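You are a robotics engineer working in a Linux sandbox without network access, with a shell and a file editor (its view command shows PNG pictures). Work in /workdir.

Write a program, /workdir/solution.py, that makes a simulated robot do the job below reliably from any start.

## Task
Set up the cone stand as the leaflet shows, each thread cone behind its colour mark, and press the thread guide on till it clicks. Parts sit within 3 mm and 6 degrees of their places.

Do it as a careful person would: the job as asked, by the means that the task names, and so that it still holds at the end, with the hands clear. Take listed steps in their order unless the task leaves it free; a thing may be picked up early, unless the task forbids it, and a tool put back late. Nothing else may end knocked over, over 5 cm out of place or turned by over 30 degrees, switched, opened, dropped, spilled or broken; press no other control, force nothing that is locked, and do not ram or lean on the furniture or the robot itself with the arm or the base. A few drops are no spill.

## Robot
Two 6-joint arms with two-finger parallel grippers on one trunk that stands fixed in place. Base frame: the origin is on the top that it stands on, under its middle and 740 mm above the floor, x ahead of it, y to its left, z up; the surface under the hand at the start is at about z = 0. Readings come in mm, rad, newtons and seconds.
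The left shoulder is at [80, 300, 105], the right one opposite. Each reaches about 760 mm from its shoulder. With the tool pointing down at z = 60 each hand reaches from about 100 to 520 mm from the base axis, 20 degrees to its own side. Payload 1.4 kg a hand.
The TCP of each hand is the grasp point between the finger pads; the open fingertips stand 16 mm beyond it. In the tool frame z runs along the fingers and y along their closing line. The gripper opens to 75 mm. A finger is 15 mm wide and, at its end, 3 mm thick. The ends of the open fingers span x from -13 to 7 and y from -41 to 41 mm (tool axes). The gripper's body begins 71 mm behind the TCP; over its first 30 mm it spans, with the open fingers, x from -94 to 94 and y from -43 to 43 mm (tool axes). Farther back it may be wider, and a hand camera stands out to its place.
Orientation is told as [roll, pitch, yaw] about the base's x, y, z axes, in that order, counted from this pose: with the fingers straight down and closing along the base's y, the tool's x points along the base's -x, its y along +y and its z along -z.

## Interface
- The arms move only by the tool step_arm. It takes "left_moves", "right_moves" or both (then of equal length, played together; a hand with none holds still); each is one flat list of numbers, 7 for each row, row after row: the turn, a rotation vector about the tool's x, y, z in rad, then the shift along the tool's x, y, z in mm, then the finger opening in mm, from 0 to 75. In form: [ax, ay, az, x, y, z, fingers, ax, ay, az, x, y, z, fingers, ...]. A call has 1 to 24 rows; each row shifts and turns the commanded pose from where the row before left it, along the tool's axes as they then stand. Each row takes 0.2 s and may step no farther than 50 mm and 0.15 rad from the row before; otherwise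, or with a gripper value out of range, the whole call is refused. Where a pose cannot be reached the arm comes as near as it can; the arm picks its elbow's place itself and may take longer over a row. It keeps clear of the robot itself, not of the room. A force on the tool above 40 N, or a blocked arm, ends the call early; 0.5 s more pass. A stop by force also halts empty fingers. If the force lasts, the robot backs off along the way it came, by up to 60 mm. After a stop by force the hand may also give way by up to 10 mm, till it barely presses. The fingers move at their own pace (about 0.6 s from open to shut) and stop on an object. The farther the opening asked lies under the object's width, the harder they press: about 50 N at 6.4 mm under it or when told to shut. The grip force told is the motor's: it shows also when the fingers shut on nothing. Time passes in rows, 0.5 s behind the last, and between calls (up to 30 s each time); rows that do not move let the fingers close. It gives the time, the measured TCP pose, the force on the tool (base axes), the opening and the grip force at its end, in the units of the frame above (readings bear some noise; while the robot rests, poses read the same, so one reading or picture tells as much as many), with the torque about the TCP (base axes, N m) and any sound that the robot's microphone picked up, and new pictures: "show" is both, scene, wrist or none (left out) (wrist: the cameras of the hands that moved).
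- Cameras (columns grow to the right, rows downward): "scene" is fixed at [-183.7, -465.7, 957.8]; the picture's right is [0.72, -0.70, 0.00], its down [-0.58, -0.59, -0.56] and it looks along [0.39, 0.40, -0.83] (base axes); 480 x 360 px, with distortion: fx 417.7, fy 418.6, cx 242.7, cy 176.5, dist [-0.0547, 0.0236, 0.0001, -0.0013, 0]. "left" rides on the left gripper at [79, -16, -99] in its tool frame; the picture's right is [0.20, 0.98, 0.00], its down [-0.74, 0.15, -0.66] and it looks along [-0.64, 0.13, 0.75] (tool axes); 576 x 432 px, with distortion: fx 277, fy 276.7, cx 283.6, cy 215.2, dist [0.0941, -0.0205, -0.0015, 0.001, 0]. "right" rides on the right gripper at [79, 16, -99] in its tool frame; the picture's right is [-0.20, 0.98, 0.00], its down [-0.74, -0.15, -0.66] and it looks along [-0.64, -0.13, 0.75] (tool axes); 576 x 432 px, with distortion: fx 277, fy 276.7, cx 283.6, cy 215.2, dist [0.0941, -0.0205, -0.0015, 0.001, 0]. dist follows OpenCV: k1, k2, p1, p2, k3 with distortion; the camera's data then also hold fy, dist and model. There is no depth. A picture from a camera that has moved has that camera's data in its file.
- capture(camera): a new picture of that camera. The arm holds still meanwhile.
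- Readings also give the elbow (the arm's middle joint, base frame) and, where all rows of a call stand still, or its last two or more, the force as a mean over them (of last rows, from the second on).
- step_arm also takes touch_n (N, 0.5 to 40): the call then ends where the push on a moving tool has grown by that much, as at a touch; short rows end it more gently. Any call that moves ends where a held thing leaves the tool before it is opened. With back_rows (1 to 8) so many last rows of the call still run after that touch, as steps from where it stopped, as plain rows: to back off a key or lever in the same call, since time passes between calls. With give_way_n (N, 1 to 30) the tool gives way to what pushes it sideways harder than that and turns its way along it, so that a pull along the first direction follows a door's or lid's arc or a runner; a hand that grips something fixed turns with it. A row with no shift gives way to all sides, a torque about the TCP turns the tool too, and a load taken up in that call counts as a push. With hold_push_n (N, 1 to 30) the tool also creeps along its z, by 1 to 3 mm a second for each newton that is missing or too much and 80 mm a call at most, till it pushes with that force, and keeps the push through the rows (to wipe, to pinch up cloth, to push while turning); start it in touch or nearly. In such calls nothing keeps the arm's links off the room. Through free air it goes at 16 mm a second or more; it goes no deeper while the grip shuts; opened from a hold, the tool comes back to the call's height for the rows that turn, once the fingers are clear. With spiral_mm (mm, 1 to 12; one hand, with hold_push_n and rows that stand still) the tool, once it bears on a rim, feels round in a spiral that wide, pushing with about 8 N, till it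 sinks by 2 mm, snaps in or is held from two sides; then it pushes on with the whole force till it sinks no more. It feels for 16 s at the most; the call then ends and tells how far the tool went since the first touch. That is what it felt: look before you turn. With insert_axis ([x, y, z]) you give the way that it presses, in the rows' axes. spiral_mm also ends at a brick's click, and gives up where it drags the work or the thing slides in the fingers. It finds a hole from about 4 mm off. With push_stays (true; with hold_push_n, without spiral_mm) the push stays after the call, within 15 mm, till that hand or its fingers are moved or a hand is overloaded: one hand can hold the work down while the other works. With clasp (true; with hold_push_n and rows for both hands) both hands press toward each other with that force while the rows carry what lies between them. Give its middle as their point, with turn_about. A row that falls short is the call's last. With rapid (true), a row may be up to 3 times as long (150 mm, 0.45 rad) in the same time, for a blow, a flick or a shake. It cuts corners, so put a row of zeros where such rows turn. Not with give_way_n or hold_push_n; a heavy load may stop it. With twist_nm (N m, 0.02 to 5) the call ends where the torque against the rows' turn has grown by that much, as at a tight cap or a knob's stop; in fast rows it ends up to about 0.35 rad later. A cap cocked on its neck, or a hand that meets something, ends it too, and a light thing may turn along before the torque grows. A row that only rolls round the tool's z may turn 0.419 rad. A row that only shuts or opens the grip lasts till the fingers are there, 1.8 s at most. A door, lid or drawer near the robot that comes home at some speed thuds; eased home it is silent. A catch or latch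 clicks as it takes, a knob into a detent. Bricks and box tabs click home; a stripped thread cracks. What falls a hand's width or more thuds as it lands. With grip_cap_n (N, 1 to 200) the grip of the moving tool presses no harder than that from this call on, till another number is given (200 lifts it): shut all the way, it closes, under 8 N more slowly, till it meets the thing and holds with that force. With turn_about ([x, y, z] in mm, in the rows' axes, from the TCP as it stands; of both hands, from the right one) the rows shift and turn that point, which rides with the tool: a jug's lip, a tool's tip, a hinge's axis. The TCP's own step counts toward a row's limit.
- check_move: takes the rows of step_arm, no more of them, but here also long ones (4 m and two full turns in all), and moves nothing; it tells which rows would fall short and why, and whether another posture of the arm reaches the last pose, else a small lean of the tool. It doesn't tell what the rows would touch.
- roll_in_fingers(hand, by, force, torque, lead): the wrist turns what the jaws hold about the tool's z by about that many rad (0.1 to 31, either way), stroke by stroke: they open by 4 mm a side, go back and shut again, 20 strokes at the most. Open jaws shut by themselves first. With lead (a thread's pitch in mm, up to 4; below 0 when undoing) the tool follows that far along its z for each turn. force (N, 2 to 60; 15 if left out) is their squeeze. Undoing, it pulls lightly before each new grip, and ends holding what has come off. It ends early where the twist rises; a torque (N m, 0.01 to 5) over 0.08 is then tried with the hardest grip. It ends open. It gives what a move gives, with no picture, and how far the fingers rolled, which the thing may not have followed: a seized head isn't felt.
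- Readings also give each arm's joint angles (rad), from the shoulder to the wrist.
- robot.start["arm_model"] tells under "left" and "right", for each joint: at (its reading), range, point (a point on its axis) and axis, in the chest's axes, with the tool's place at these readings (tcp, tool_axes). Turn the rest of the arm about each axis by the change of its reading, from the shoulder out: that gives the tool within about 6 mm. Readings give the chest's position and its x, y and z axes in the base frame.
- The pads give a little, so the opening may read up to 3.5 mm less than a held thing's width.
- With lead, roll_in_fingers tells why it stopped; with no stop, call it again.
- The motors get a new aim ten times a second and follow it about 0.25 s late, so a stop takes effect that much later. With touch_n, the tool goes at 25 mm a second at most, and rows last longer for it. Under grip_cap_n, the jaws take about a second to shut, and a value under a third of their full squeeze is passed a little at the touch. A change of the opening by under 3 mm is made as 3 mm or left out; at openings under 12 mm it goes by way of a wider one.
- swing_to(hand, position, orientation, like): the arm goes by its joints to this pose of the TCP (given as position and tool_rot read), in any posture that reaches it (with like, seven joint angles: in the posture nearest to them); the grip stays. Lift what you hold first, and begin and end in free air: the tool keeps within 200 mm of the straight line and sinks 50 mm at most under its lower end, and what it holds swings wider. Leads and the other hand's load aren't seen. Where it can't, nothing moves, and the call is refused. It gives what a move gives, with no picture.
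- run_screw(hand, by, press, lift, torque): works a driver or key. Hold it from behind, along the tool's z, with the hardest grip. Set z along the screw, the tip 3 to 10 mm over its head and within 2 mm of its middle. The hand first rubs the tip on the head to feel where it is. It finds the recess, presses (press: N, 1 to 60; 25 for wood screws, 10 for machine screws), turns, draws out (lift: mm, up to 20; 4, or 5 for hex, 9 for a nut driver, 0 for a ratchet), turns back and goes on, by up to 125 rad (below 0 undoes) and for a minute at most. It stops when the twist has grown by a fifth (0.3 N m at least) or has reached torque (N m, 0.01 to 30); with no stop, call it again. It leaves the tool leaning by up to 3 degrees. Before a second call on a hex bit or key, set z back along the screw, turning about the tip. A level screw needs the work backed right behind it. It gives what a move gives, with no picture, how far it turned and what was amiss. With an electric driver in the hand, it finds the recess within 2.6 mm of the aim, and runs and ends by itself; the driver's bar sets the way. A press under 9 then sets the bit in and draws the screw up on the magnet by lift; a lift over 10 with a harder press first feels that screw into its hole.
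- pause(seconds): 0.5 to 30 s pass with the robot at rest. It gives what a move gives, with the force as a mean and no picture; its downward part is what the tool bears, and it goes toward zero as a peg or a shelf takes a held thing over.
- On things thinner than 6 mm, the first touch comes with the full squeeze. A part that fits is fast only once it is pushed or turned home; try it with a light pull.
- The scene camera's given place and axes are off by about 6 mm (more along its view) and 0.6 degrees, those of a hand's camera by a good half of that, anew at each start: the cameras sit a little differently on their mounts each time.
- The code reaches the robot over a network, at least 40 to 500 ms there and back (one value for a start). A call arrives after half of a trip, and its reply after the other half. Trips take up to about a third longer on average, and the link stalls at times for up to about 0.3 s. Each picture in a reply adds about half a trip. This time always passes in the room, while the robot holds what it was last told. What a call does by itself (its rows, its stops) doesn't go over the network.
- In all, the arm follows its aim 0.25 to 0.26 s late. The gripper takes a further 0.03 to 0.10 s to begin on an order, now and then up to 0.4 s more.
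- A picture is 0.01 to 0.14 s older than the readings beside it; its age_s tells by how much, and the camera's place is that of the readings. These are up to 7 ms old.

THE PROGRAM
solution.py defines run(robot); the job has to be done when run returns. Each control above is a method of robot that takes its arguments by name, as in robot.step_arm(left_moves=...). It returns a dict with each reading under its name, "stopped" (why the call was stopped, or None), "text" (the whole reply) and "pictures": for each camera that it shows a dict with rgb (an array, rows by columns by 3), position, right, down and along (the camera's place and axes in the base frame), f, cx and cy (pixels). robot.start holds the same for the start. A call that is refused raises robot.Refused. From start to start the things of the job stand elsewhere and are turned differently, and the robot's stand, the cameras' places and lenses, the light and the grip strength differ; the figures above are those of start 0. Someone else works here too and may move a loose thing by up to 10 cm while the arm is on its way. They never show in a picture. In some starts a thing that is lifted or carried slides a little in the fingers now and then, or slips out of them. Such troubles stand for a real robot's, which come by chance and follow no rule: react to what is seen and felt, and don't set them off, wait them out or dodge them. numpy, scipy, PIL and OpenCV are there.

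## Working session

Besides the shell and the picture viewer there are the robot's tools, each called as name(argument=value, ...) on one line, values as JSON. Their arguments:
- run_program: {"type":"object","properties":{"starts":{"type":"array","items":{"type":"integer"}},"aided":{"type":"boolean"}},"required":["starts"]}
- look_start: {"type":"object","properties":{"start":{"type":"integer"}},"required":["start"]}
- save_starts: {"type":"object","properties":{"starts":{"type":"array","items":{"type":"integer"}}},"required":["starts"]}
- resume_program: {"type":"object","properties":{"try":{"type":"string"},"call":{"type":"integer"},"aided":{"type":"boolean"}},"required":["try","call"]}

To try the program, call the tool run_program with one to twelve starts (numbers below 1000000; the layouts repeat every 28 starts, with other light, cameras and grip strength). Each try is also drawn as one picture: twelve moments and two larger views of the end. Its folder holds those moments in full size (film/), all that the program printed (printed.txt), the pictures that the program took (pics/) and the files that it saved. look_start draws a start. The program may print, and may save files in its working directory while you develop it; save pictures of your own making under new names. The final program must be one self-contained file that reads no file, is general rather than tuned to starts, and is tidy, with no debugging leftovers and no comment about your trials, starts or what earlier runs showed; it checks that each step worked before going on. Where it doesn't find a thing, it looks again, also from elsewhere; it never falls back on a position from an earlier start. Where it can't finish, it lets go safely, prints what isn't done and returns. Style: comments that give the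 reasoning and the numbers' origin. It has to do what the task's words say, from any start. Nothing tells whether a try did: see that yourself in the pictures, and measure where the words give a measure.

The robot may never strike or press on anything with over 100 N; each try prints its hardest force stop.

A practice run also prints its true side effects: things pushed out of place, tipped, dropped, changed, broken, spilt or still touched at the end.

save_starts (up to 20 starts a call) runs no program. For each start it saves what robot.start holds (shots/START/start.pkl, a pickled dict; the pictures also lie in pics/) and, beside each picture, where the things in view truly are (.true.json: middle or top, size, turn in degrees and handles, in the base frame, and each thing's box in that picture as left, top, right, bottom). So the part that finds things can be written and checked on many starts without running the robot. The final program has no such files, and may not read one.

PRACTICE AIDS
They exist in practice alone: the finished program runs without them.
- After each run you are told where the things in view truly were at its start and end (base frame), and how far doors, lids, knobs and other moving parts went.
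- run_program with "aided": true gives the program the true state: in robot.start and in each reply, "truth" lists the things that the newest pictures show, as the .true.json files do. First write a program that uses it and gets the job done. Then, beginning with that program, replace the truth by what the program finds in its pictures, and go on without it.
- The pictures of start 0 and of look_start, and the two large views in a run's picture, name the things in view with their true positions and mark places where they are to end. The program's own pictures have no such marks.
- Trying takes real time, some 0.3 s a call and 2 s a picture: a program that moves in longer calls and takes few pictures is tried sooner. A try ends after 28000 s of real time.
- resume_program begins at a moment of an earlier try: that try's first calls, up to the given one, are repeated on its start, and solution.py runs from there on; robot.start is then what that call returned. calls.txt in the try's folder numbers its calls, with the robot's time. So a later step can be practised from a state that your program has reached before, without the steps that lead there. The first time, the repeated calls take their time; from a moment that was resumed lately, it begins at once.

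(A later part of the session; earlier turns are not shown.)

View /workdir/runs/044_start353/film.png

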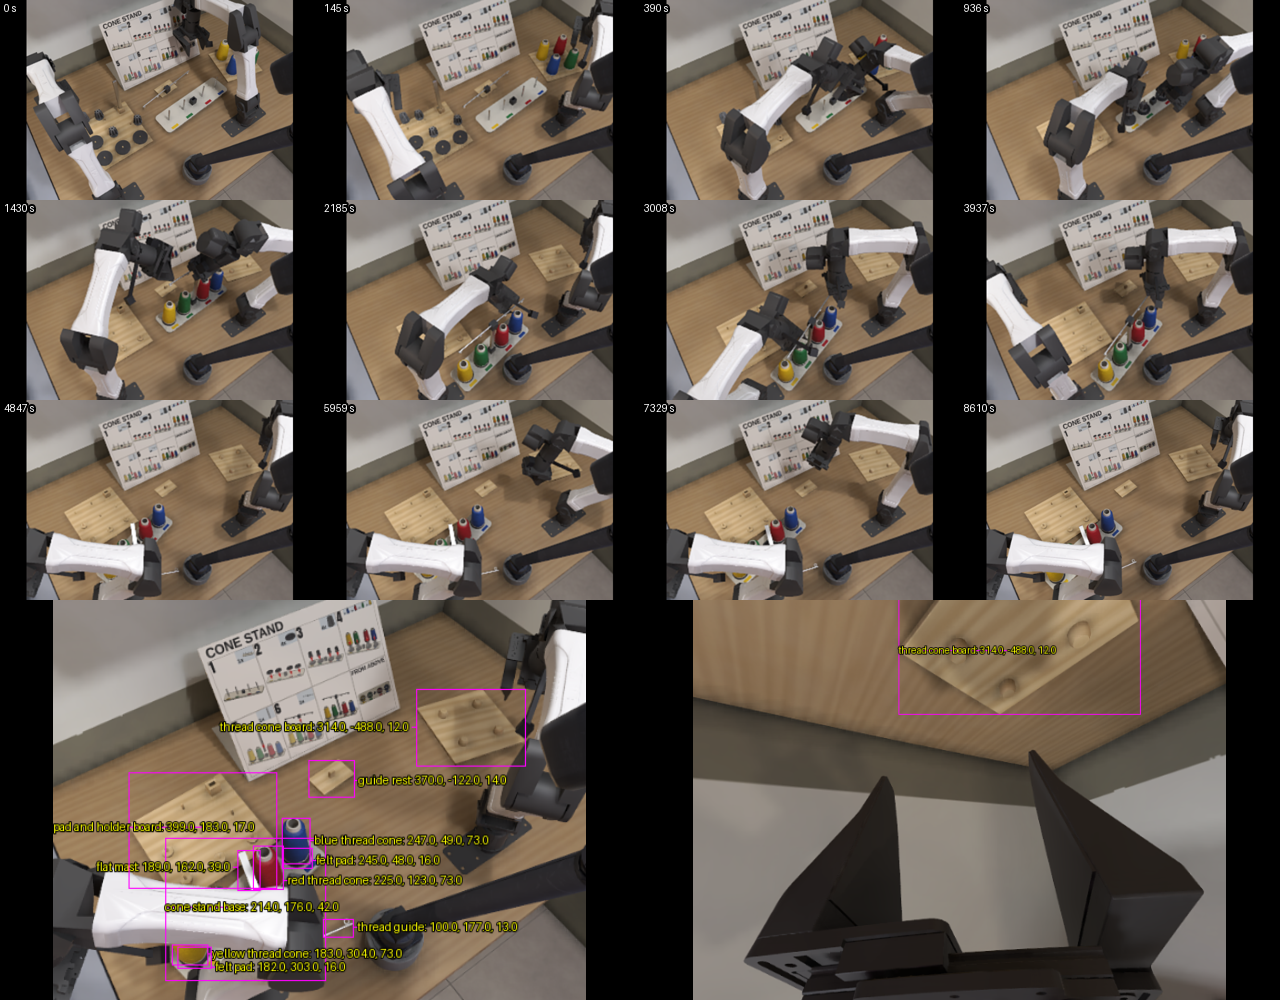

